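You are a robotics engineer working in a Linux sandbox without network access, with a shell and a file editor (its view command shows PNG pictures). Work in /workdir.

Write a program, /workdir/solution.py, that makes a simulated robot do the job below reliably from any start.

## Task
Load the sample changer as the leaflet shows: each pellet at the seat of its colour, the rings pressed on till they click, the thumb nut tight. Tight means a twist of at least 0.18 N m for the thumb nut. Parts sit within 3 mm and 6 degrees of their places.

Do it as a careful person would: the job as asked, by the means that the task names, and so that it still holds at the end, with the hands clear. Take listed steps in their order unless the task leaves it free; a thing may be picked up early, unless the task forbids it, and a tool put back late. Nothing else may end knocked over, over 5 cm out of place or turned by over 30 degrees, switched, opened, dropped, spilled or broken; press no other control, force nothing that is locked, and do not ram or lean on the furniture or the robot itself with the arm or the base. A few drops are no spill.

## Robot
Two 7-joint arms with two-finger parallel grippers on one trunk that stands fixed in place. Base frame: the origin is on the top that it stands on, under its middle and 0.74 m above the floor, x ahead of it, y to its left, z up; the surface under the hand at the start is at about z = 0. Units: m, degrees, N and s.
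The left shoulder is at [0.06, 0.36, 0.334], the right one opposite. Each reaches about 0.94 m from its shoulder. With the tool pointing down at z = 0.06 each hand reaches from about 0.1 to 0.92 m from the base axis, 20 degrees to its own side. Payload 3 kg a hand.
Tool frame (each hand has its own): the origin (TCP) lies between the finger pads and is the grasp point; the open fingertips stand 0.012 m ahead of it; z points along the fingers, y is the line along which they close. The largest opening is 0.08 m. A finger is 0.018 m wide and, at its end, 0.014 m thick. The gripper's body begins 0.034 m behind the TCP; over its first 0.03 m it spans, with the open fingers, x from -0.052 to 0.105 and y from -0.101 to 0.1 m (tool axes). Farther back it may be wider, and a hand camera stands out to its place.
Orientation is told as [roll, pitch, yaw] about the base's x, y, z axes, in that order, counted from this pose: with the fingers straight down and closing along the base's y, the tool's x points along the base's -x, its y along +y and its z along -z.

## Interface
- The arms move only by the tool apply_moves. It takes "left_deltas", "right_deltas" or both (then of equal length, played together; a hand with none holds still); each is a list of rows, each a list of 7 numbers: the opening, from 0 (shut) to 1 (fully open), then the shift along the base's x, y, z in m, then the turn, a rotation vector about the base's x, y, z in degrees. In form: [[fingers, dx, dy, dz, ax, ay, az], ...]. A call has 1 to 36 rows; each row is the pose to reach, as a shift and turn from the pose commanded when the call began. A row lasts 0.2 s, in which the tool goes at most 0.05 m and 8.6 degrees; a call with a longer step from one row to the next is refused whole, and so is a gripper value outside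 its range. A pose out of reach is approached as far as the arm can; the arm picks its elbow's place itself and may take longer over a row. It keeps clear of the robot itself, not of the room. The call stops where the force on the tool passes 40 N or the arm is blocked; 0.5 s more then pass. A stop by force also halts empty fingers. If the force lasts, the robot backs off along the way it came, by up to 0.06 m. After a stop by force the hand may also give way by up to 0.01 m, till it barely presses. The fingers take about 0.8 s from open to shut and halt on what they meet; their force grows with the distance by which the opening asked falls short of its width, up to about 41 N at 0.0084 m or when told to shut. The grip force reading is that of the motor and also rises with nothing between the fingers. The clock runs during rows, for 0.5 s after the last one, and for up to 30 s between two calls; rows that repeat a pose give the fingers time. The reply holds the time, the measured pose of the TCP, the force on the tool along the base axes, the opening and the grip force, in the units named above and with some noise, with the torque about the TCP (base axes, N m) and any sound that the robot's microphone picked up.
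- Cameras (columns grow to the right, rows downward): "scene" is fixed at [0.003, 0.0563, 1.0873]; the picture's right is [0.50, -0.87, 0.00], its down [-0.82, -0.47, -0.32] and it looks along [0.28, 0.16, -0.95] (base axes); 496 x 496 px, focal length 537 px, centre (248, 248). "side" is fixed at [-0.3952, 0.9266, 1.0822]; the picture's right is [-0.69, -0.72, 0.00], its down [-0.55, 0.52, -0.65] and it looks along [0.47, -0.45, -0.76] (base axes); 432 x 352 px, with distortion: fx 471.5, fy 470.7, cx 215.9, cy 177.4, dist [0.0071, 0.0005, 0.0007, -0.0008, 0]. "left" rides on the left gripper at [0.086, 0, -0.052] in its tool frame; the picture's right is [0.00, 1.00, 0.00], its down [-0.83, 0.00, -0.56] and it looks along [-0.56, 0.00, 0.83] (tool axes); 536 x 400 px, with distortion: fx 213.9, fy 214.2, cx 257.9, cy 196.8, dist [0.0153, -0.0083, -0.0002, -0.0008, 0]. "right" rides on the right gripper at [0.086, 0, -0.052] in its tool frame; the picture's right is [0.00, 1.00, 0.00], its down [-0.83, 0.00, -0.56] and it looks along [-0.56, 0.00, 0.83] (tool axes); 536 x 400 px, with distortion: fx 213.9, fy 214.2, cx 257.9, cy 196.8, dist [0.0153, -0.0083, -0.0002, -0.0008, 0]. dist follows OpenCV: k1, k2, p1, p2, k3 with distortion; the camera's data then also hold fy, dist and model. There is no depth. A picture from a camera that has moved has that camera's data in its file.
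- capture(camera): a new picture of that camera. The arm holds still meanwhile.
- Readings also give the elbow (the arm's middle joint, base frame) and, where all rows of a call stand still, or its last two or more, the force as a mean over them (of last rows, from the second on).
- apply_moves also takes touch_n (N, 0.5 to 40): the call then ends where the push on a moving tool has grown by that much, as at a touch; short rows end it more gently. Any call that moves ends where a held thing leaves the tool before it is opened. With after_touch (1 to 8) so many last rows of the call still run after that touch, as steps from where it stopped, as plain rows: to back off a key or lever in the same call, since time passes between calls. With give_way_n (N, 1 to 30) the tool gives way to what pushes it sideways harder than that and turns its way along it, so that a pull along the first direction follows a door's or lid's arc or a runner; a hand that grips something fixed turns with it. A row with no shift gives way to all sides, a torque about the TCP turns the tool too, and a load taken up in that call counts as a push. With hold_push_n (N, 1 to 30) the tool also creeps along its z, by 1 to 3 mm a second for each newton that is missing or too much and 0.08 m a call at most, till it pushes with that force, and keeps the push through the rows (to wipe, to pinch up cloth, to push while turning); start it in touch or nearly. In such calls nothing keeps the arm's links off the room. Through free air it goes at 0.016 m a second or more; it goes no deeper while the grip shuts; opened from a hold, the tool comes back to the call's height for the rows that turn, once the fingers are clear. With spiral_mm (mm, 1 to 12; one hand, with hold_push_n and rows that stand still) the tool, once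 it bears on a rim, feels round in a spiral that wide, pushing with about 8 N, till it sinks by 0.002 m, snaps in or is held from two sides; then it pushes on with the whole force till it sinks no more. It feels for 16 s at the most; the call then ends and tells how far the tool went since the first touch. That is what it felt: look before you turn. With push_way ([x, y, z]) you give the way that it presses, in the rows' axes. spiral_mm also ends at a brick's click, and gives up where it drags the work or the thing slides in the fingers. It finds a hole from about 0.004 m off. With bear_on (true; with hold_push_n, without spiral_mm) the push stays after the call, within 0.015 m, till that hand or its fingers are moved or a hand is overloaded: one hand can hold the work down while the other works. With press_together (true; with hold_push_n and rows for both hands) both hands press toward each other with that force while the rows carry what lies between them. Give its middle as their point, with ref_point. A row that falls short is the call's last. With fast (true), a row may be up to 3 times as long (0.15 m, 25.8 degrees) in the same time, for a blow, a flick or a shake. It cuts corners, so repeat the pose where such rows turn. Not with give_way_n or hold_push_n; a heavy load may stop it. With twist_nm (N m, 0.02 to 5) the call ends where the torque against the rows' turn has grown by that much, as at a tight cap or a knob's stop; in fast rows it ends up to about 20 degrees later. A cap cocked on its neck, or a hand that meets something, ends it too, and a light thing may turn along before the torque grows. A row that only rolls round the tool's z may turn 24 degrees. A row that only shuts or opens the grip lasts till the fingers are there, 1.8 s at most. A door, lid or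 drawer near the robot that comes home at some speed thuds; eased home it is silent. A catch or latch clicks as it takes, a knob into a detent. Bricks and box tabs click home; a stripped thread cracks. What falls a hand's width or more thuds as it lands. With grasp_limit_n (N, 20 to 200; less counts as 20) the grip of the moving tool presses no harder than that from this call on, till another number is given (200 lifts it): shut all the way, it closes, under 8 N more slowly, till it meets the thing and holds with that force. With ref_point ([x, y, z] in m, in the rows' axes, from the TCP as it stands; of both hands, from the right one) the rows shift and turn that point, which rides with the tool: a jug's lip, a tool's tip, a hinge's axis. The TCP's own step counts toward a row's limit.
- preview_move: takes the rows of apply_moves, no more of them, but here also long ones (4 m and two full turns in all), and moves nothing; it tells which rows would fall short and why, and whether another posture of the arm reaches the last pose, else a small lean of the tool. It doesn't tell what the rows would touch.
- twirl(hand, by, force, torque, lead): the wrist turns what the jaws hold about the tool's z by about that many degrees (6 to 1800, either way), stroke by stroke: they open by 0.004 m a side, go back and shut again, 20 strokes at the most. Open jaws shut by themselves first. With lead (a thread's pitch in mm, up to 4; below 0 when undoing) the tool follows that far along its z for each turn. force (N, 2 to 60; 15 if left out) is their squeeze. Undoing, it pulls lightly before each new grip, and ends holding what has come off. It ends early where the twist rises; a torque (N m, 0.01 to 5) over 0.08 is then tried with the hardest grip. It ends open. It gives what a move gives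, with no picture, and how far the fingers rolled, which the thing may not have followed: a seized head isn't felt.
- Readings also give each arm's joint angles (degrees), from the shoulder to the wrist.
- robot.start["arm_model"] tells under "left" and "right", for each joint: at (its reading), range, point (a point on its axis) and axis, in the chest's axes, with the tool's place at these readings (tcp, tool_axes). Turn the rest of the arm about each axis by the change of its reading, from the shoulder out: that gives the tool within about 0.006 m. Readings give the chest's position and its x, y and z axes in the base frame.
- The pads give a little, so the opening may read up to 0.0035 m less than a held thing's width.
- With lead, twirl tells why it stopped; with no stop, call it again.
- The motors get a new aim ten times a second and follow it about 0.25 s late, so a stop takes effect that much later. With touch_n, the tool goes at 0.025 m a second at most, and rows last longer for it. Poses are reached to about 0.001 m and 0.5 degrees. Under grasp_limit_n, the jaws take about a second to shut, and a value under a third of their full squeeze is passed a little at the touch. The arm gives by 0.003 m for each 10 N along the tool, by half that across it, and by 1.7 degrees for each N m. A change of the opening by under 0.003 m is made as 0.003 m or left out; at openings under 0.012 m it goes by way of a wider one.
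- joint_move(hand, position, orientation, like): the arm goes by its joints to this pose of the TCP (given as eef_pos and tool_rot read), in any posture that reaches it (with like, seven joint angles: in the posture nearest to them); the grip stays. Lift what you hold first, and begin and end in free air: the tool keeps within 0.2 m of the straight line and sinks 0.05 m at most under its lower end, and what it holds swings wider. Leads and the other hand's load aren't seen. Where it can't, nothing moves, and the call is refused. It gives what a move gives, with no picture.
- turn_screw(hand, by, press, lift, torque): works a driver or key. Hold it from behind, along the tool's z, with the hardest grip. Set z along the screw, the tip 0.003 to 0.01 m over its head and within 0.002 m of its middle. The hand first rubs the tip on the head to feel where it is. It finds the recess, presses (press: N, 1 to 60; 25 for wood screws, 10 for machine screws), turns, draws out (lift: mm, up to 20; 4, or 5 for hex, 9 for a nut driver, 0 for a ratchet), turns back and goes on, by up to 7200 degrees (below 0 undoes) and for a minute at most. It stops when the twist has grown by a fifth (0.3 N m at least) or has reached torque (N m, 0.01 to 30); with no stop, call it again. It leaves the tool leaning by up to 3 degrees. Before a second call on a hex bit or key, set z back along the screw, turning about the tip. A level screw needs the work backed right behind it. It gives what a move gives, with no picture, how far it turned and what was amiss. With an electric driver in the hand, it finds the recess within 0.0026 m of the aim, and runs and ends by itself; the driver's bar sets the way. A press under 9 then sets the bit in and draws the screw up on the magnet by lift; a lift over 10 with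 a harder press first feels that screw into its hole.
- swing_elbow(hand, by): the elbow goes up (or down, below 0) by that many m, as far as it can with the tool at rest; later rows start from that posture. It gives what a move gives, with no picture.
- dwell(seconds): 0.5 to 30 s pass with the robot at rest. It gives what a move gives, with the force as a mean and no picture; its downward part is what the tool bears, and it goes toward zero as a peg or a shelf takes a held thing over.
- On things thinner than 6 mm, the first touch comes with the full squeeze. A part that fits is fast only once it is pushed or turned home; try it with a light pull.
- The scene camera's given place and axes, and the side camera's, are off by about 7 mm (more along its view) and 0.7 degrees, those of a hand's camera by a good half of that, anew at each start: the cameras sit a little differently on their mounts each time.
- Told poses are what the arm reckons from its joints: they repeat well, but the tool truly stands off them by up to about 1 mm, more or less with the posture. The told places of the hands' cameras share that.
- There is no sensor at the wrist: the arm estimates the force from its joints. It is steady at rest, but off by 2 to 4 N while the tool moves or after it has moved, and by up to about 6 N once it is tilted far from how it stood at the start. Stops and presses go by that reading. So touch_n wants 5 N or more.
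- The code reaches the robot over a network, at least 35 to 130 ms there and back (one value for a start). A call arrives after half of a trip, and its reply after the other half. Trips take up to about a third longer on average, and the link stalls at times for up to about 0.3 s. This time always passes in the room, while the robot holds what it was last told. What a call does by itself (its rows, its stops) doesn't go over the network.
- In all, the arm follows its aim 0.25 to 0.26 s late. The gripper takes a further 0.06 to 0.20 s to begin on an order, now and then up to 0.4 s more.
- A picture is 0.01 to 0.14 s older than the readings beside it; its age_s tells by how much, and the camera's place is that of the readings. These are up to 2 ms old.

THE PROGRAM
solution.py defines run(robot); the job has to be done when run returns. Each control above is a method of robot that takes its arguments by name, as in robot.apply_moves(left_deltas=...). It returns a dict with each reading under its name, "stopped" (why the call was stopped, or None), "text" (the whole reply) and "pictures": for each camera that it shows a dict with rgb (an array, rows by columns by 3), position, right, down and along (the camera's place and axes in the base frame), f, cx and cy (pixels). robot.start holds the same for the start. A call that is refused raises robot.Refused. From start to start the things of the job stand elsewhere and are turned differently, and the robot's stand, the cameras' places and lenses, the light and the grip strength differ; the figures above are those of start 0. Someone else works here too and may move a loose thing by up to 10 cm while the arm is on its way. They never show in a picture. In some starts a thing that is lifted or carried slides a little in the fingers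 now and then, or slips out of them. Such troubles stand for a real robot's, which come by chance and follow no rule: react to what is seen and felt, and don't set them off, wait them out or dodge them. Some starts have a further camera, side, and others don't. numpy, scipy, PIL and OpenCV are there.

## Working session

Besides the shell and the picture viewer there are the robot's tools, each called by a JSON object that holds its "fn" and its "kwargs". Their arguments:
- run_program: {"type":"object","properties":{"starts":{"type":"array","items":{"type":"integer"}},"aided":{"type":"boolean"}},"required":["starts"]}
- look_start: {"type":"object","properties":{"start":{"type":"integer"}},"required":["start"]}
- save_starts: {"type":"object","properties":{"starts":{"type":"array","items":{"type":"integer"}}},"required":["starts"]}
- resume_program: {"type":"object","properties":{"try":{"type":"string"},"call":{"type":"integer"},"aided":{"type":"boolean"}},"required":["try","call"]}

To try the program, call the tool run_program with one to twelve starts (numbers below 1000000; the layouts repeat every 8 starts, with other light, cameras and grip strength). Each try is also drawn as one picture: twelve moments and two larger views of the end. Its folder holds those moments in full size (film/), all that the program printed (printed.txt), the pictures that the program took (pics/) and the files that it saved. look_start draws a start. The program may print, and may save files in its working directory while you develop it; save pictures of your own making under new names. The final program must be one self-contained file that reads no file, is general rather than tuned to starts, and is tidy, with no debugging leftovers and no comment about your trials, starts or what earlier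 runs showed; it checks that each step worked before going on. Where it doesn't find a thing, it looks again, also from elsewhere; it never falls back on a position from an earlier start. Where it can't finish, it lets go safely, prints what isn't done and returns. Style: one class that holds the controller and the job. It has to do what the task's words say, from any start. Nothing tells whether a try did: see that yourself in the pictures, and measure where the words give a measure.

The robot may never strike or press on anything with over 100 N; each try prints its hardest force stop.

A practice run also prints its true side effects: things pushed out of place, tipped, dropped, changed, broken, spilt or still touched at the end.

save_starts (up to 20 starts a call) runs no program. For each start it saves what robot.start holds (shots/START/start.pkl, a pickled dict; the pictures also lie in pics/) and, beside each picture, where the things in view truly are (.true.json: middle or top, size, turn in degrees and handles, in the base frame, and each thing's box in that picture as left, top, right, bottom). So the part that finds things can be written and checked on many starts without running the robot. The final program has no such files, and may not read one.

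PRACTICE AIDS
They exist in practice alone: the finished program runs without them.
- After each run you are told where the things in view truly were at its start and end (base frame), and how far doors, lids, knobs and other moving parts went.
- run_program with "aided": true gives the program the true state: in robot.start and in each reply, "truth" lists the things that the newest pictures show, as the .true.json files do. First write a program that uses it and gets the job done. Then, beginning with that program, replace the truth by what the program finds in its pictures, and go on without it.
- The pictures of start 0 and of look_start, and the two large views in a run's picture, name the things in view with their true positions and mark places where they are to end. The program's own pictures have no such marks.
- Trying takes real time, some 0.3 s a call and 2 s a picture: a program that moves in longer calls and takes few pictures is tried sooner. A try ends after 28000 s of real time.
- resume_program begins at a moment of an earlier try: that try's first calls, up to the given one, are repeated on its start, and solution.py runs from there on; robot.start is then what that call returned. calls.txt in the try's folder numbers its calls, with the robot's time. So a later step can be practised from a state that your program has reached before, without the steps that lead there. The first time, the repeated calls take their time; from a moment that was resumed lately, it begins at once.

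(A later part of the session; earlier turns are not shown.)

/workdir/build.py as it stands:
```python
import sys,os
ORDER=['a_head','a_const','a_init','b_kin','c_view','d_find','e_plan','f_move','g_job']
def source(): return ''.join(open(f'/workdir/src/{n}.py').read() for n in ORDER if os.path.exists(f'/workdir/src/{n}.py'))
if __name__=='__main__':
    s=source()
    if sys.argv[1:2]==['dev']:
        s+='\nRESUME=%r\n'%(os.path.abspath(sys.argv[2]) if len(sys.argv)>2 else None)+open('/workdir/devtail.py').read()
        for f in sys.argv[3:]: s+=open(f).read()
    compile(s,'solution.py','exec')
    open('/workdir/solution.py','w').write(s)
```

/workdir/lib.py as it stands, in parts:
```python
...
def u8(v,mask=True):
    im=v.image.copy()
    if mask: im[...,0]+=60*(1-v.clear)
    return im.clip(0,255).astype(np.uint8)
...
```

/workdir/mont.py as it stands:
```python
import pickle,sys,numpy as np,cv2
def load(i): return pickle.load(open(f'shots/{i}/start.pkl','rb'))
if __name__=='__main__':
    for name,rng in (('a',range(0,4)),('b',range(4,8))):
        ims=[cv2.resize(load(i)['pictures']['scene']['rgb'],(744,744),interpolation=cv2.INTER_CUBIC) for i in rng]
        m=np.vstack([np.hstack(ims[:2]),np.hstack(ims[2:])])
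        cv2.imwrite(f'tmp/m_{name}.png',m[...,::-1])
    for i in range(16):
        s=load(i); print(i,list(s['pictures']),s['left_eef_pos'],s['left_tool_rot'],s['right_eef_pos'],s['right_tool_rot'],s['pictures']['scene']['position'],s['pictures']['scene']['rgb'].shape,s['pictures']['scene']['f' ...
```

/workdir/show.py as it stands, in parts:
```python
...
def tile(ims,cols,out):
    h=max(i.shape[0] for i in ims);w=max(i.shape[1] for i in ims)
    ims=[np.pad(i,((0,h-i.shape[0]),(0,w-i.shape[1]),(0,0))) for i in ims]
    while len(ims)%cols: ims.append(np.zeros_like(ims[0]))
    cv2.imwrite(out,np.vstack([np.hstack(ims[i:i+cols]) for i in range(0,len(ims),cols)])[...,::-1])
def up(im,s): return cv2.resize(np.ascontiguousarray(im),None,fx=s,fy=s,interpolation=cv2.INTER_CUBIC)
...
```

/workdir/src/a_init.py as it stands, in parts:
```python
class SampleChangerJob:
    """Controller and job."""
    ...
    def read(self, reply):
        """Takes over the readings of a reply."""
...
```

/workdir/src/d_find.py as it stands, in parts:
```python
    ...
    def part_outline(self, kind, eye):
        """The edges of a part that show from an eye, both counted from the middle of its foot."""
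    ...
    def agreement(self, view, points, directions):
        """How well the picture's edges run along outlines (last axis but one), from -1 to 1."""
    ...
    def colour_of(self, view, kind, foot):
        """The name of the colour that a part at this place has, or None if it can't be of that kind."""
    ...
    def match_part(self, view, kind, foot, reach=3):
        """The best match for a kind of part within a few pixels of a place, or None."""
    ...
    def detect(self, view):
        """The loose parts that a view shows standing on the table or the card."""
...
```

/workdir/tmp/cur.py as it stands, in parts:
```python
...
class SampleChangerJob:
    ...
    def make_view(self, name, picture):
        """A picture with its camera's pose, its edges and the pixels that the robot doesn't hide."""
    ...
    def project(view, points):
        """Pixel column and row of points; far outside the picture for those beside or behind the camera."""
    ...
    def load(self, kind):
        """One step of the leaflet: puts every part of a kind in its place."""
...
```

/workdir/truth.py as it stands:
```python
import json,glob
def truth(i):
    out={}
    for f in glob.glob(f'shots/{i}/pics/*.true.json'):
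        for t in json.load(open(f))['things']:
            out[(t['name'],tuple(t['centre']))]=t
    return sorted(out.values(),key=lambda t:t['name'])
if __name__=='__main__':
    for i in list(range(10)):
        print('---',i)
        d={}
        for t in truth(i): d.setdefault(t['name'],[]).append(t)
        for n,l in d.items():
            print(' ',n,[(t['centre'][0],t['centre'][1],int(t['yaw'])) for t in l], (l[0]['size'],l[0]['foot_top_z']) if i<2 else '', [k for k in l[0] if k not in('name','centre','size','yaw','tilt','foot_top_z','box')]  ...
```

```bash
cd /workdir; cat src/c_view.py; grep -n "def \|^$" src/b_kin.py | grep def
```

```text
    # ---------------------------------------------------------------- pictures

    @staticmethod
    def white_balance(rgb):
        """Channel gains that make grey things grey, from the two commonest tints: grey and the blue top."""
        logs = np.log(cv2.GaussianBlur(rgb.astype(np.float32), (0, 0), 1.5).reshape(-1, 3) + 4)
        tint = logs[:, 2] - logs[:, 0]
        casts = np.arange(-0.3, 0.3, 0.005)
        sample = tint[::7, None]
        grey = np.exp(-((sample - casts) / 0.04) ** 2).mean(0)
        blue = np.exp(-((sample - casts - TABLE_TINT) / 0.06) ** 2).mean(0)
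        cast = casts[np.argmax(np.log(grey + 0.004) + np.log(blue + 0.004) - ((casts + 0.04) / 0.2) ** 2)]
        neutral = np.median(logs[abs(tint - cast) < 0.05] - logs[abs(tint - cast) < 0.05, 1:2], axis=0)
        return np.exp(neutral.mean() - neutral).astype(np.float32)

    @staticmethod
    def camera_axes(picture):
        u, _, vt = np.linalg.svd(np.array([picture["right"], picture["down"], picture["along"]]).T)
        return u @ vt

    def make_view(self, name, picture):
        """A picture with its camera's pose, its edges and the pixels that the robot doesn't hide."""
        if name not in self.gains:
            self.gains[name] = self.white_balance(picture["rgb"])
        image = picture["rgb"].astype(np.float32) * self.gains[name]
        view = Bag(name=name, image=image, smooth=cv2.GaussianBlur(image, (0, 0), 0.7),
                   pos=np.array(picture["position"]), rot=self.camera_axes(picture),
                   focal=np.array([picture["f"], picture.get("fy", picture["f"])]),
                   centre=np.array([picture["cx"], picture["cy"]]) - 0.5,
                   dist=np.array(picture.get("dist", np.zeros(5))))
        if name in HANDS:
            arm = self.arms[name]
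            view.tool_pos, view.tool_rot = arm.pos.copy(), view.rot @ arm.mount_rot.T
            self.pose_camera(view, arm.calibration)
        view.flow = self.edge_field(view.smooth)
        view.past_fingers = self.unhidden(view, *self.robot_balls(name))
        view.clear = view.past_fingers.copy()
        for arm in self.arms.values():
            if arm.held:
                load = self.load_balls(arm.held, sheet=False)
                view.clear *= self.unhidden(view, arm.pos + load[:, :3] @ arm.rot.T, load[:, 3])
        return view

    def pose_camera(self, view, calibration):
        """Sets a hand camera's pose from the tool's, with a small shift and turn of the camera on its mount."""
        arm = self.arms[view.name]
        view.pos = view.tool_pos + view.tool_rot @ (arm.mount_pos + calibration[:3])
        view.rot = view.tool_rot @ Rotation.from_rotvec(calibration[3:]).as_matrix() @ arm.mount_rot

    @staticmethod
    def edge_field(image, floor=EDGE_FLOOR):
        """Per pixel a complex number: twice the gradient's angle, and a length that tends to 1 on edges."""
        root = np.sqrt(image.clip(0) + 6)
        grad = cv2.Sobel(root, -1, 1, 0, scale=1 / 8) + 1j * cv2.Sobel(root, -1, 0, 1, scale=1 / 8)
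        field = (grad ** 2).sum(2)
        return (field / (abs(field) + floor ** 2)).astype(np.complex64)

    @staticmethod
    def project(view, points):
        """Pixel column and row of points; far outside the picture for those beside or behind the camera."""
        local = (points - view.pos) @ view.rot
        depth = np.maximum(local[..., 2], 1e-6)
        x, y = local[..., 0] / depth, local[..., 1] / depth
        x, y = x.clip(-2, 2), y.clip(-2, 2)
        k1, k2, p1, p2, k3 = view.dist
        r2 = x * x + y * y
        scale = 1 + r2 * (k1 + r2 * (k2 + r2 * k3))
        bent = np.stack([x * scale + 2 * p1 * x * y + p2 * (r2 + 2 * x * x),
                         y * scale + p1 * (r2 + 2 * y * y) + 2 * p2 * x * y], -1)
        return np.where(local[..., 2:] > 1e-6, bent * view.focal + view.centre, -100.0)

    @staticmethod
    def rays(view, pixels):
        matrix = np.array([[view.focal[0], 0, view.centre[0]], [0, view.focal[1], view.centre[1]], [0, 0, 1]])
        flat = cv2.undistortPoints(np.array(pixels, float).reshape(-1, 1, 2), matrix, view.dist)[:, 0]
        rays = np.c_[flat, np.ones(len(flat))] @ view.rot.T
        return rays / np.linalg.norm(rays, axis=1)[:, None]

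    @staticmethod
    def sample(image, pixels):
        """Interpolated values of an image at an array of pixels; zero outside."""
        if np.iscomplexobj(image):
            pair = SampleChangerJob.sample(image.view(np.float32).reshape(image.shape + (2,)), pixels)
            return pair[..., 0] + 1j * pair[..., 1]
        flat = pixels.reshape(-1, 2).astype(np.float32)
        padded = np.vstack([flat, np.zeros((-len(flat) % 1024 or 1024, 2), np.float32)]).reshape(-1, 1024, 2)
        values = cv2.remap(image, padded, None, cv2.INTER_LINEAR)
        return values.reshape((-1,) + image.shape[2:])[:len(flat)].reshape(pixels.shape[:-1] + image.shape[2:])

    def robot_balls(self, camera):
        """Centres and radii of balls round all of the robot that can get in a camera's way."""
        centres, radii = [STAND_BALLS[:, :3]], [STAND_BALLS[:, 3]]
        for arm in self.arms.values():
            own = arm.name == camera
            body, size = self.balls(arm, arm.q[None])
            fingers = self.finger_balls(arm.width, fine=own)
            keep = slice(WRIST_BALL if own else None)
            centres += [body[0, keep], arm.foot[:, :3], arm.pos + fingers[:, :3] @ arm.rot.T]
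            radii += [size[keep], arm.foot[:, 3], fingers[:, 3]]
        return np.vstack(centres), np.concatenate(radii)

    def unhidden(self, view, centres, radii):
        """1 for the pixels that none of the balls covers, else 0."""
        centres = centres - view.pos
        outside = np.linalg.norm(centres, axis=1) > radii + 0.005
        centres, radii = centres[outside], radii[outside]
        rows, cols = view.image.shape[:2]
        grid = np.stack(np.meshgrid(np.arange(1.5, cols, 4), np.arange(1.5, rows, 4)), -1)
        along = self.rays(view, grid) @ centres.T
        hidden = ((along > 0) & ((centres ** 2).sum(1) - along ** 2 < radii ** 2)).any(1)
        clear = cv2.resize((~hidden).reshape(grid.shape[:2]).astype(np.float32), None, fx=4, fy=4)[:rows, :cols]
        clear[:2] = clear[-2:] = clear[:, :2] = clear[:, -2:] = 0
        return np.ascontiguousarray(clear)

    @staticmethod
    def finger_balls(width, fine=False):
        """Balls that enclose both fingers at an opening, in the tool frame."""
        balls = (FINGER_OUTLINE if fine else FINGER_BALLS) + [0, width / 2, 0, 0]
        return np.vstack([balls, balls * [1, -1, 1, 1]])

    @staticmethod
    def grid(centre, half, step, z):
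        """Points of a level square; the first index runs along y, the second along x."""
        line = np.arange(-half, half + step / 2, step)
        x, y = np.meshgrid(centre[0] + line, centre[1] + line)
        return np.stack([x, y, np.full_like(x, z)], -1)

    @staticmethod
    def grain(view, points):
        """The length on a level surface that one pixel spans at these points, along the line of sight."""
        sight = points - view.pos
        depth = np.maximum(sight @ view.rot[:, 2], 0)
        return np.sqrt(depth * np.linalg.norm(sight, axis=-1)) * np.linalg.norm(sight, axis=-1) / (
            np.maximum(-sight[..., 2], 1e-3) * view.focal[0])

    # ---------------------------------------------------------------- table, wall and leaflet

    def table_seen(self, views, points):
        """Per point, in how many views the table's top shows behind it, and in how many something else."""
        table, other = np.zeros(points.shape[:-1], np.float32), np.zeros(points.shape[:-1], np.float32)
        for view in views:
            logs = np.log(cv2.medianBlur(view.smooth, 5) + 4)
            tint = logs[..., 2] - logs[..., 0]
            green = logs[..., 1] - (logs[..., 0] + logs[..., 2]) / 2
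            blue = (abs(tint - TABLE_TINT - 0.04) < 0.19) & (abs(green) < 0.1)
            blue = cv2.morphologyEx(blue.astype(np.float32), cv2.MORPH_OPEN, np.ones((7, 7), np.uint8))
            pixels = self.project(view, points)
            steep = (view.pos[2] - points[..., 2]) > 0.22 * np.linalg.norm(view.pos - points, axis=-1)
            usable = (self.sample(view.clear, pixels) > 0.99) & steep
            shows = self.sample(blue, pixels) > 0.5
            table += usable & shows
            other += usable & ~shows
        return table, other

    def find_wall(self, views):
        """Fits the table's top to the views; the wall stands along its far edge."""
        step = 0.01
        points = self.grid((0.3, 0), 1.3, step, 0)
        table, other = self.table_seen(views, points)
        evidence = np.minimum(table, 2) - 0.25 * np.minimum(other, 3) * (table == 0)
        middle = (len(points) - 1) / 2
        best = -np.inf
        for degrees in np.arange(-80, 80, 1.0):
            matrix = cv2.getRotationMatrix2D((middle, middle), degrees, 1)
            box = tuple(int(round(side / step)) for side in TABLE_SIZE)
            score = cv2.boxFilter(cv2.warpAffine(evidence.astype(np.float32), matrix, evidence.shape), -1, box,
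                                  borderType=cv2.BORDER_CONSTANT)
            _, top, _, place = cv2.minMaxLoc(score)
            if top > best:
                best = top
                axes = self.turn("z", np.radians(degrees))
                self.table = Bag(yaw=np.radians(degrees), axes=axes,
                                 centre=[0.3, 0, 0] + axes @ np.r_[np.array(place) - middle, 0] * step)
        cells = self.grid((0, 0), max(TABLE_SIZE) / 2, 0.025, 0.015).reshape(-1, 3)
        cells = cells @ self.table.axes.T + self.table.centre
        feet = np.vstack([STAND_BALLS[:1]] + [arm.foot for arm in self.arms.values()])
        self.cells = cells[self.on_table(cells) & (cdist(cells, feet[:, :3]) > feet[:, 3]).all(1)]
        self.unseen = np.ones(len(self.cells))
        table, other = self.table_seen(views, self.cells * [1, 1, 0])
        self.bare = table > other

    def on_table(self, points, margin=0.0):
        local = (points - self.table.centre) @ self.table.axes
        return (abs(local[..., :2]) < np.array(TABLE_SIZE) / 2 - margin).all(-1)

    def find_leaflet(self, views):
        """Finds the leaning sheet as the slope behind which no view shows the table, then fits its borders."""
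        step, (width, depth, height) = 0.008, LEAFLET_SIZE
        levels = np.linspace(0.01, height - 0.04, 6)
        feet = self.grid((0, 0), 0.72, step, 0) @ self.table.axes.T + self.table.centre
        free = [(self.table_seen(views, feet + z * UP)[0] > 0).astype(np.float32) for z in levels]
        found = []
        for angle in np.radians(np.arange(-40, 40.1, 2.0)):
            local = self.grid((0, 0), 0.32, step, 0) @ self.turn("z", angle)
            score = 0
            for z, layer in zip(levels, free):
                ahead, beside = z * depth / height - local[..., 0], abs(local[..., 1]) - width / 2
                sheet = (abs(ahead) < 0.008) & (beside < -0.008)
                front = (abs(ahead - 0.028) < 0.008) & (beside < 0)
                sides = (abs(ahead) < 0.02) & (abs(beside - 0.02) < 0.012)
                kernel = front / front.sum() + 0.5 * sides / sides.sum() - 1.5 * sheet / sheet.sum()
                score = score + cv2.filter2D(layer, -1, kernel.astype(np.float32), borderType=cv2.BORDER_CONSTANT)
            _, top, _, (col, row) = cv2.minMaxLoc(np.where(self.on_table(feet, 0.1), score, -9))
            found.append((top / len(levels), *feet[row, col, :2], angle + self.table.yaw))
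        score, *pose = max(found)
        if score < 0.3:
            return
        corners = np.array([[0, width / 2, 0.005], [0, -width / 2, 0.005],
                            [depth, -width / 2, height], [depth, width / 2, height]])
        borders = np.repeat(np.roll(corners, -1, 0) - corners, 30, 0)
        points = np.repeat(corners, 30, 0) + borders * np.tile(np.linspace(0.03, 0.97, 30), 4)[:, None]
        plain = [Bag(**vars(view) | {"smooth": cv2.medianBlur(view.image.clip(0, 255).astype(np.uint8), 7)
                                     .astype(np.float32)}) for view in views]
        pose, _, _ = self.fit(plain, lambda view, _: (points, borders), self.image_on_table, pose,
                              (0.02, 0.02, 0.08), (12, 9, 7, 5, 4))
        self.leaflet = Bag(foot=np.r_[pose[:2], 0], axes=self.turn("z", pose[2]))

    def image_on_table(self, view, pose, points):
        """Pixels of the points of a thing that stands at x, y, turned by an angle."""
        return self.project(view, points @ self.turn("z", pose[2]).T + [pose[0], pose[1], 0])

    def behind_leaflet(self, view, points):
        """Whether the sheet stands between the camera and the points."""
        if self.leaflet is None:
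            return np.zeros(points.shape[:-1], bool)
        width, depth, height = LEAFLET_SIZE
        eye, local = ((p - self.leaflet.foot) @ self.leaflet.axes for p in (view.pos, points))
        front_eye, front = (p @ [-height, 0, depth] - 0.003 for p in (eye, local))
        cross = eye + (local - eye) * (front_eye / (front_eye - front + 1e-12))[..., None]
        return (front_eye * front < 0) & (abs(cross[..., 1]) < width / 2 + 0.012) & (cross[..., 2] < height + 0.02)
4:    def turn(axis, angle):
16:    def attitude(self, yaw, pitch=0.0):
20:    def links(self, q):
32:    def tool_pose(self, arm, q):
37:    def postures(self, arm, pos, rot, spacing=0.25):
67:    def leeway(arm, q, joints=7):
71:    def rolled(self, arm, q, step=12):
76:    def jacobian(self, q):
83:    def follow(self, arm, q, shift, steps=4):
93:    def balls(self, arm, q):
```

```bash
cd /workdir; L=runs/014_start5/log.txt; grep -n "^!" $L | head -6; n=$(grep -n "^!" $L | head -1 | cut -d: -f1); sed -n "$((n-14)),$((n+75))p" $L | grep -v "joint" | cut -c1-210
```

```text
174:! take the left arm finds no free way
208:! take the cup isn't where it was seen
248:! take the cup isn't where it was seen
303:! take the cup isn't between the fingers
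760:! tighten the left arm finds no free way
763:! tighten the left arm finds no free way
> make_way (left, arr(2, 7))
> make_way (left, arr(2, 7))
> make_way (left, arr(2, 7))
! take the left arm finds no free way
state 110
 = choose (cup, (0, 1, 2, 3)) -> (left, {kind=cup colour=grey foot=[ 0.151  -0.2429 -0.    ] score=0.08414 missed=0 error=0.003525}, 0.2618, 3) cpu1.1
> take (left, {kind=cup colour=grey foot=[ 0.151  -0.2429 -0.    ] score=0.08414 missed=0 error=0.003525}, 0.2618, 3)
   #111 t178 r0.8 apply l n1 g0.67 d[0. 0. 0.]  -> [ 255.1 -283.8   80.2] [ -0.1   0.5 -95.5] F[ 2.1 -1.9 -0.7] w0.0543  
 = take_stock (view114) left {'cup': 4, 'pellet': 5, 'ring': 5, 'spacer': 1, 'cover': 1, 'nut': 1}
 = fit_part ((view114), cup) -> ([ 0.1491 -0.2432 -0.    ], 0.4733) cpu0.0
   #115 t183 r1.0 apply l n1 g0.67 d[ -7.1  -4.8 -26.3] {'touch_n': 8} -> [ 154.4 -238.2   47.3] [  -0.4  -15.1 -139.9] F[ 1.5 -0.4  2.9] w0.0543  
   #116 t186 r1.2 apply l n10 g0.67 d[ -5.3  -4.9 -26.9] {'touch_n': 8} -> [ 149.2 -243.7   20.5] [  -0.3  -15.1 -139.9] F[ 2.6 -1.1  3.1] w0.0543  
 = fit_part ((view118), cup) -> ([ 0.1484 -0.2433  0.0001], 0.8525) cpu0.0
   #119 t189 r1.3 apply l n1 g0.00 d[0. 0. 0.]  -> [ 149.2 -243.6   20.5] [  -0.3  -15.1 -139.9] F[ 2.6 -1.2  3.2] w0.0387  
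   #120 t190 r1.4 apply l n4 g0.00 d[10.8  9.6 53.1]  -> [ 160.1 -233.1   72.8] [  -0.2  -15.1 -139.9] F[ 1.  -0.8  1.1] w0.0387  
> place (left)
 = measure_grip (view123, {kind=cup colour=grey grip=[-0.0049 -0.     -0.0198  0.2618] site=3 tries=1}) -> ([-0.005  -0.0003 -0.0198  0.2626], 0.5991) cpu0.1
 = fit_changer (view123, [ 0.3351 -0.2504  0.1098  0.    ]) -> ([ 0.3351 -0.2506  0.1094  0.0001], 0.8577) cpu0.0
   #124 t195 r1.4 apply l n1 g0.00 d[  0.8  -0.2 -25.1] {'touch_n': 8} -> [ 290.4 -291.2   70.3] [   0.   -14.9 -110. ] F[ 2.  -0.8  0.5] w0.0387  
   #125 t196 r1.6 apply l n4 g0.00 d[ -0.   -0.1 -11.9] {'touch_n': 8} -> [ 291.  -291.    58.8] [   0.   -14.9 -110. ] F[ 1.  -0.6  0.3] w0.0387  
   #126 t198 r3.5 apply l n11 g0.00 d[  0.    0.  -12.1] {'touch_n': 8} -> [ 290.5 -291.8   50.7] [   0.   -14.9 -110. ] F[ 1.9 -1.1  3.2] w0.0387 STOP stopped in row 9 (left hand): the force on the tool change
   #127 t200 r1.4 apply l n1 g0.60 d[0. 0. 0.]  -> [ 290.5 -291.8   50.7] [   0.   -14.9 -110. ] F[ 2.  -0.6  2.9] w0.0478  
   #128 t201 r1.0 apply l n3 g0.60 d[ 0.   0.  44.8]  -> [ 290.6 -291.7   95.6] [   0.2  -14.6 -110. ] F[-0.1 -0.5  0.1] w0.0478  
 = fit_changer (view130, [ 0.3351 -0.2506  0.1094  0.    ]) -> ([ 0.3351 -0.2503  0.1096 -0.    ], 0.8814) cpu0.0
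 = fit_part ((view130), cup) -> ([ 0.2903 -0.2912  0.0298], 0.5317) cpu0.0
 = fit_part ((view130), cup) -> ([ 0.2901 -0.2914  0.0323], 0.3031) cpu0.0
 = fit_part ((view130), cup) -> ([ 0.2901 -0.2914  0.0329], 0.2474) cpu0.0
 = inspect (left, cup) -> [ 0.2903 -0.2912  0.0298] cpu0.1
state 130
 = choose (cup, (0, 1, 2)) -> (left, {kind=cup colour=grey foot=[ 0.0901 -0.0613  0.    ] score=0.1048 missed=0 error=0.001545}, 0.5236, 0) cpu1.5
> take (left, {kind=cup colour=grey foot=[ 0.0901 -0.0613  0.    ] score=0.1048 missed=0 error=0.001545}, 0.5236, 0)
   #131 t205 r1.8 apply l n1 g0.67 d[0. 0. 0.]  -> [ 290.9 -291.5   95.2] [   0.2  -14.6 -110. ] F[-0.1 -0.4  0.2] w0.0538  
 = take_stock (view135) left {'cup': 3, 'pellet': 5, 'ring': 5, 'spacer': 1, 'cover': 1, 'nut': 1}
! take the cup isn't where it was seen
state 135
 = choose (cup, (0, 1, 2)) -> (left, {kind=cup colour=grey foot=[-0.0128 -0.1345  0.    ] score=0.1454 missed=0 error=0.002267}, 0.2618, 2) cpu1.3
> take (left, {kind=cup colour=grey foot=[-0.0128 -0.1345  0.    ] score=0.1454 missed=0 error=0.002267}, 0.2618, 2)
   #136 t213 r1.0 apply l n1 g0.67 d[0. 0. 0.]  -> [107.7 -82.2  67.9] [ -0.1 -29.9 130. ] F[ 0.9 -0.3  1. ] w0.0538  
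> make_way (left, arr(2, 7))
 = take_stock (view142) left {'cup': 3, 'pellet': 5, 'ring': 5, 'spacer': 1, 'cover': 1, 'nut': 1}
 = fit_part ((view142), cup) -> ([-0.0134 -0.1361  0.    ], 0.5267) cpu0.0
   #143 t224 r1.0 apply l n1 g0.67 d[ -4.8   3.6 -26.1] {'touch_n': 8} -> [  -8.1 -141.7   47.4] [ -0.1 -15.1 130.1] F[ 1.3 -0.5  2.4] w0.0538  
   #144 t227 r1.7 apply l n10 g0.67 d[ -5.1   5.6 -26.9] {'touch_n': 8} -> [ -13.2 -136.3   20.6] [  0.  -15.1 130.1] F[ 2.  -0.5  1. ] w0.0538  
 = fit_part ((view146), cup) -> ([-0.0143 -0.135  -0.    ], 0.4385) cpu0.0
   #147 t230 r1.4 apply l n1 g0.00 d[0. 0. 0.]  -> [ -13.3 -136.3   20.7] [ -0.1 -15.1 130.1] F[ 2.2 -0.7  0.7] w0.0389  
   #148 t231 r1.4 apply l n4 g0.00 d[  9.  -10.7  52.9]  -> [  -3.8 -146.5   73.9] [ -0.1 -15.1 130.1] F[ 1.1 -0.1 -1.6] w0.0389  
> place (left)
> make_way (left, arr(2, 7))
 = measure_grip (view153, {kind=cup colour=grey grip=[-0.0038 -0.     -0.0205  0.2618] site=2 tries=1}) -> ([-0.0038 -0.0004 -0.0205  0.262 ], 0.6731) cpu0.2
 = fit_changer (view153, [ 0.3351 -0.2503  0.1096  0.    ]) -> ([ 0.3353 -0.2505  0.1084 -0.0001], 0.9) cpu0.0
   #154 t239 r1.8 apply l n1 g0.00 d[ -0.   -0.7 -25. ] {'touch_n': 8} -> [ 283.6 -220.2   70.6] [   0.1  -14.9 -170. ] F[ 1.2 -0.8  2.4] w0.0389  
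   #155 t240 r1.4 apply l n4 g0.00 d[  0.3  -0.1 -11.9] {'touch_n': 8} -> [ 284.2 -220.4   59.2] [   0.1  -14.9 -170. ] F[ 0.6 -1.4  3.3] w0.0389  
   #156 t243 r3.9 apply l n11 g0.00 d[  0.    0.  -12.1] {'touch_n': 8} -> [ 283.3 -220.6   50.7] [  -0.1  -15.1 -170. ] F[ 0.5 -0.2  3.4] w0.0389 STOP stopped in row 11 (left hand): the force on the tool chang
   #157 t245 r1.2 apply l n1 g0.60 d[0. 0. 0.]  -> [ 284.2 -221.1   50.5] [  -0.1  -15.1 -170. ] F[ 1.5 -1.1  2.3] w0.0478  
   #158 t246 r0.9 apply l n4 g0.60 d[ 0.   0.  45.1]  -> [ 284.6 -220.3   95.9] [   0.  -15. -170.] F[2.2 0.  0.6] w0.0478  
 = fit_changer (view160, [ 0.3353 -0.2505  0.1084  0.    ]) -> ([ 0.3353 -0.2506  0.1086  0.0001], 0.9147) cpu0.0
 = fit_part ((view160), cup) -> ([ 0.2827 -0.2204  0.0298], 0.5866) cpu0.0
 = fit_part ((view160), cup) -> ([ 0.2825 -0.2203  0.0319], 0.2243) cpu0.0
 = fit_part ((view160), cup) -> ([ 0.2823 -0.2203  0.0328], 0.2459) cpu0.0
 = inspect (left, cup) -> [ 0.2827 -0.2204  0.0298] cpu0.1
state 160
 = choose (cup, (0, 1)) -> (left, {kind=cup colour=grey foot=[ 0.0893 -0.0588  0.    ] score=0.2193 missed=0 error=0.002474}, 0.5236, 0) cpu1.6
> take (left, {kind=cup colour=grey foot=[ 0.0893 -0.0588  0.    ] score=0.2193 missed=0 error=0.002474}, 0.5236, 0)
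   #161 t250 r1.4 apply l n1 g0.67 d[0. 0. 0.]  -> [ 284.5 -220.4   95.7] [  -0.1  -15.1 -170. ] F[2.1 0.  0.5] w0.0540  
 = take_stock (view164) left {'cup': 2, 'pellet': 5, 'ring': 5, 'spacer': 1, 'cover': 1, 'nut': 1}
! take the cup isn't where it was seen
state 164
```

View /workdir/runs/014_start5/film.png

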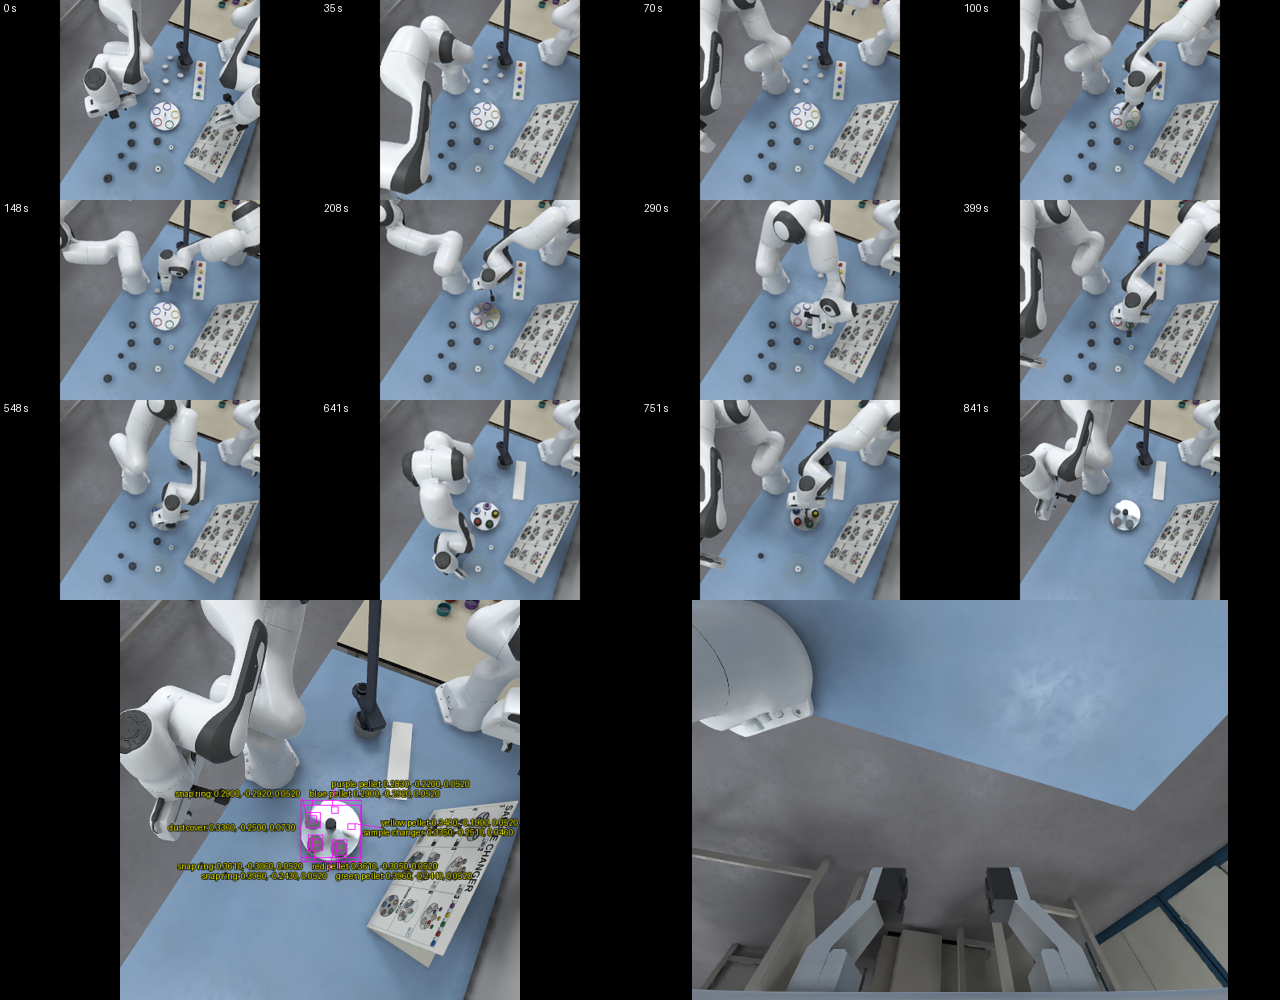

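```bash
cd /workdir; cat lib.py | head -60; cat show.py; ls runs/014_start5 | head -20; ls runs/014_start5/pics | head -5; du -sh runs
```

```text
import sys;sys.path.insert(0,'/workdir')
import build,pickle,time,json,glob
open('/workdir/tmp/cur.py','w').write(build.source())
exec(compile(build.source(),'/workdir/tmp/cur.py','exec'))
from show import tile,up,lab
from mont import load
from truth import truth
np.set_printoptions(suppress=True,linewidth=200,precision=4)
RUNS=[48,1,2,3,12,29,14,15]
def job(i):
    return SampleChangerJob(Bag(start=load(i),Refused=RuntimeError))
def start_views(J): return [J.make_view(n,p) for n,p in J.robot.start['pictures'].items()]
def log_views(J,run):
    out=[]
    for l in pickle.load(open(f'/workdir/runs/{run}/log.pkl','rb')):
        J.read(l['state']);v=J.make_view(l['cam'],l['pic']);v.tag=l['tag'];out.append(v)
    return out
def u8(v,mask=True):
    im=v.image.copy()
    if mask: im[...,0]+=60*(1-v.clear)
    return im.clip(0,255).astype(np.uint8)
def line(J,v,im,P,col,sc=1,closed=False):
    P=np.array(P,float)
    uv=J.project(v,P)
    for a,b in zip(uv[:-1],uv[1:]):
        if min(a.min(),b.min())>-50 and abs(a-b).max()<150: cv2.line(im,tuple(int(x) for x in((a+.5)*sc-.5)*16),tuple(int(x) for x in((b+.5)*sc-.5)*16),col,1,cv2.LINE_AA,4)
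def poly(P,n=30):
    P=np.array(P,float);return np.vstack([np.linspace(a,b,n) for a,b in zip(P,np.roll(P,-1,0))])
def draw_room(J,v,im):
    T=J.table;a,b=np.array(TABLE_SIZE)/2
    line(J,v,im,poly([T.centre+T.axes@[x,y,0] for x,y in((a,b),(a,-b),(-a,-b),(-a,b))]),(255,0,0))
    if J.leaflet:
        L=J.leaflet;w,d,h=LEAFLET_SIZE
        line(J,v,im,poly([L.foot+L.axes@p for p in([0,w/2,0],[0,-w/2,0],[d,-w/2,h],[d,w/2,h])]),(0,200,0))
def draw_parts(J,v,im,D,sc=1):
    for p in D:
        P,_=J.part_outline(p.kind,v.pos-p.foot)
        for x in J.project(v,P+p.foot): cv2.circle(im,tuple(int(a) for a in((x+.5)*sc-.5)*16),8,(255,0,0),-1,cv2.LINE_AA,4)
        x=(J.project(v,p.foot+[0,0,.01])*sc).astype(int);cv2.putText(im,'%s %.2f'%(p.kind[:3],p.score),(int(x[0])+10,int(x[1])),0,.4,(255,255,0),1)
import pickle,sys,cv2,numpy as np
def tile(ims,cols,out):
    h=max(i.shape[0] for i in ims);w=max(i.shape[1] for i in ims)
    ims=[np.pad(i,((0,h-i.shape[0]),(0,w-i.shape[1]),(0,0))) for i in ims]
    while len(ims)%cols: ims.append(np.zeros_like(ims[0]))
    cv2.imwrite(out,np.vstack([np.hstack(ims[i:i+cols]) for i in range(0,len(ims),cols)])[...,::-1])
def up(im,s): return cv2.resize(np.ascontiguousarray(im),None,fx=s,fy=s,interpolation=cv2.INTER_CUBIC)
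def lab(im,t):
    im=im.copy();cv2.putText(im,str(t),(3,14),0,0.5,(255,255,0),1);return im
calls.txt
film
film.png
log.txt
pics
printed.txt
rec.pkl
solution.py
state110.pkl
state130.pkl
state135.pkl
state160.pkl
state164.pkl
state195.pkl
state207.pkl
state228.pkl
state251.pkl
state273.pkl
state296.pkl
state324.pkl
000_left.json
000_left.png
000_right.json
000_right.png
000_scene.json
457M	runs
```

```bash
cd /workdir; cat > rp.py <<'EOF'
"""replay helpers"""
from lib import *
import re,os
def records(run):
    out=[]
    with open(f'/workdir/runs/{run}/rec.pkl','rb') as f:
        while True:
            try: out.append(pickle.load(f))
            except EOFError: return out
def dec(o):
    if not isinstance(o,dict): return o
    o=dict(o);o['pictures']={k:dict(p,rgb=cv2.imdecode(p['rgb'],1)) for k,p in o.get('pictures',{}).items()};return o
def state(run,n):
    ns=sorted(int(re.findall(r'state(\d+)',f)[0]) for f in glob.glob(f'/workdir/runs/{run}/state*.pkl'))
    m=max([k for k in ns if k<=n] or [ns[0]])
    J=SampleChangerJob.__new__(SampleChangerJob);vars(J).update(pickle.load(open(f'/workdir/runs/{run}/state{m}.pkl','rb')))
    return J,m
_R={}
def recs(run):
    if run not in _R: _R.clear();_R[run]=records(run)
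    return _R[run]
def view_at(run,n,held=None):
    R=recs(run);J,m=state(run,n);J.robot=Bag(start=dec(R[0][2]),Refused=RuntimeError)
    for k in range(max(n-12,0),n+1):
        if isinstance(R[k][2],dict): J.read(R[k][2])
    cam=R[n][1]['camera']
    if held is not None: J.arms[cam].held=held
    return J,J.make_view(cam,dec(R[n][2])['pictures'][cam])
def crop(J,v,im,p,half=70,sc=3):
    c=J.project(v,np.array(p,float)).astype(int);im=np.pad(im,((half*sc,)*2,(half*sc,)*2,(0,0)));return im[c[1]*sc:(c[1]+2*half)*sc,c[0]*sc:(c[0]+2*half)*sc]
EOF
grep -n -B12 "isn't between" runs/014_start5/log.txt | grep -v joint | cut -c1-200
cat > t1.py <<'EOF'
from rp import *
ims=[]
for run,n,kind,foot in [('014_start5',135,'cup',[.0885,-.058,0]),('014_start5',164,'cup',[.0885,-.058,0]),('014_start4',516,'nut',[.0516,-.088,0])]:
    J,v=view_at(run,n);foot=np.array(foot)
    P,D=J.part_outline(kind,v.pos-foot)
    print(J.agreement(v,P+foot,D),J.colour_of(v,kind,foot),J.match_part(v,kind,foot),J.detect(v))
    im=up(u8(v),2);ims.append(im.copy())
tile(ims,2,'tmp/a.png')
EOF
python t1.py
```

```text
291-   #196 t303 r1.3 apply l n1 g0.67 d[0. 0. 0.]  -> [413.9 145.4 417.6] [ -0.1  -0.1 139.4] F[ 1.4 -1.3  1. ] w0.0540  
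292-> make_way (left, arr(2, 7))
297- = take_stock (view202) left {'cup': 1, 'pellet': 5, 'ring': 5, 'spacer': 1, 'cover': 1, 'nut': 1}
298- = fit_part ((view202), cup) -> ([ 0.0891 -0.0588 -0.0001], 0.6047) cpu0.0
299-   #203 t315 r1.5 apply l n1 g0.67 d[ -3.4  12.3 -24.2] {'touch_n': 8} -> [ 94.  -71.3  44. ] [  0.  -29.9 109.9] F[0.7 0.7 1. ] w0.0540  
300-   #204 t317 r1.4 apply l n10 g0.67 d[ -4.9  12.7 -23.8] {'touch_n': 8} -> [ 88.9 -59.   20.2] [  0.  -29.9 109.9] F[1.6 0.2 1.4] w0.0540  
301- = fit_part ((view206), cup) -> ([ 0.0891 -0.0587 -0.    ], 0.2795) cpu0.0
302-   #207 t320 r0.6 apply l n2 g0.67 d[  9.6 -25.7  47.6]  -> [ 98.4 -84.9  68.3] [  0.1 -30.3 109.8] F[ 0.   1.3 -0.2] w0.0540  
303:! take the cup isn't between the fingers
0.3599203514545641 grey namespace(kind='cup', colour='grey', foot=array([ 0.09  , -0.0595,  0.    ]), score=np.float64(-0.08598151639847917), missed=0, error=0.0024949336585963103) [namespace(kind='pellet', colour='blue', foot=array([0.2075, 0.0336, 0.006 ]), score=np.float64(0.21364646417108302), missed=0, error=0.0036050455212820907), namespace(kind='pellet', colour='purple', foot=array([0.1517, 0.0543, 0.006 ]), score=np.float64(0.18412341687550693), missed=0, error=0.004359555689974175)]
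0.34313981593620985 grey namespace(kind='cup', colour='grey', foot=array([ 0.09  , -0.0595,  0.    ]), score=np.float64(-0.06401523123437541), missed=0, error=0.002455125927461105) [namespace(kind='pellet', colour='purple', foot=array([0.1533, 0.0512, 0.006 ]), score=np.float64(0.2038672559245155), missed=0, error=0.004215579192787077), namespace(kind='pellet', colour='blue', foot=array([0.2075, 0.0336, 0.006 ]), score=np.float64(0.14818450400288496), missed=0, error=0.003529481662833087)]
0.8454441233705802 black namespace(kind='nut', colour='black', foot=array([ 0.0516, -0.088 ,  0.    ]), score=np.float64(0.14544412337058021), missed=0, error=0.0018528562729210375) []
```

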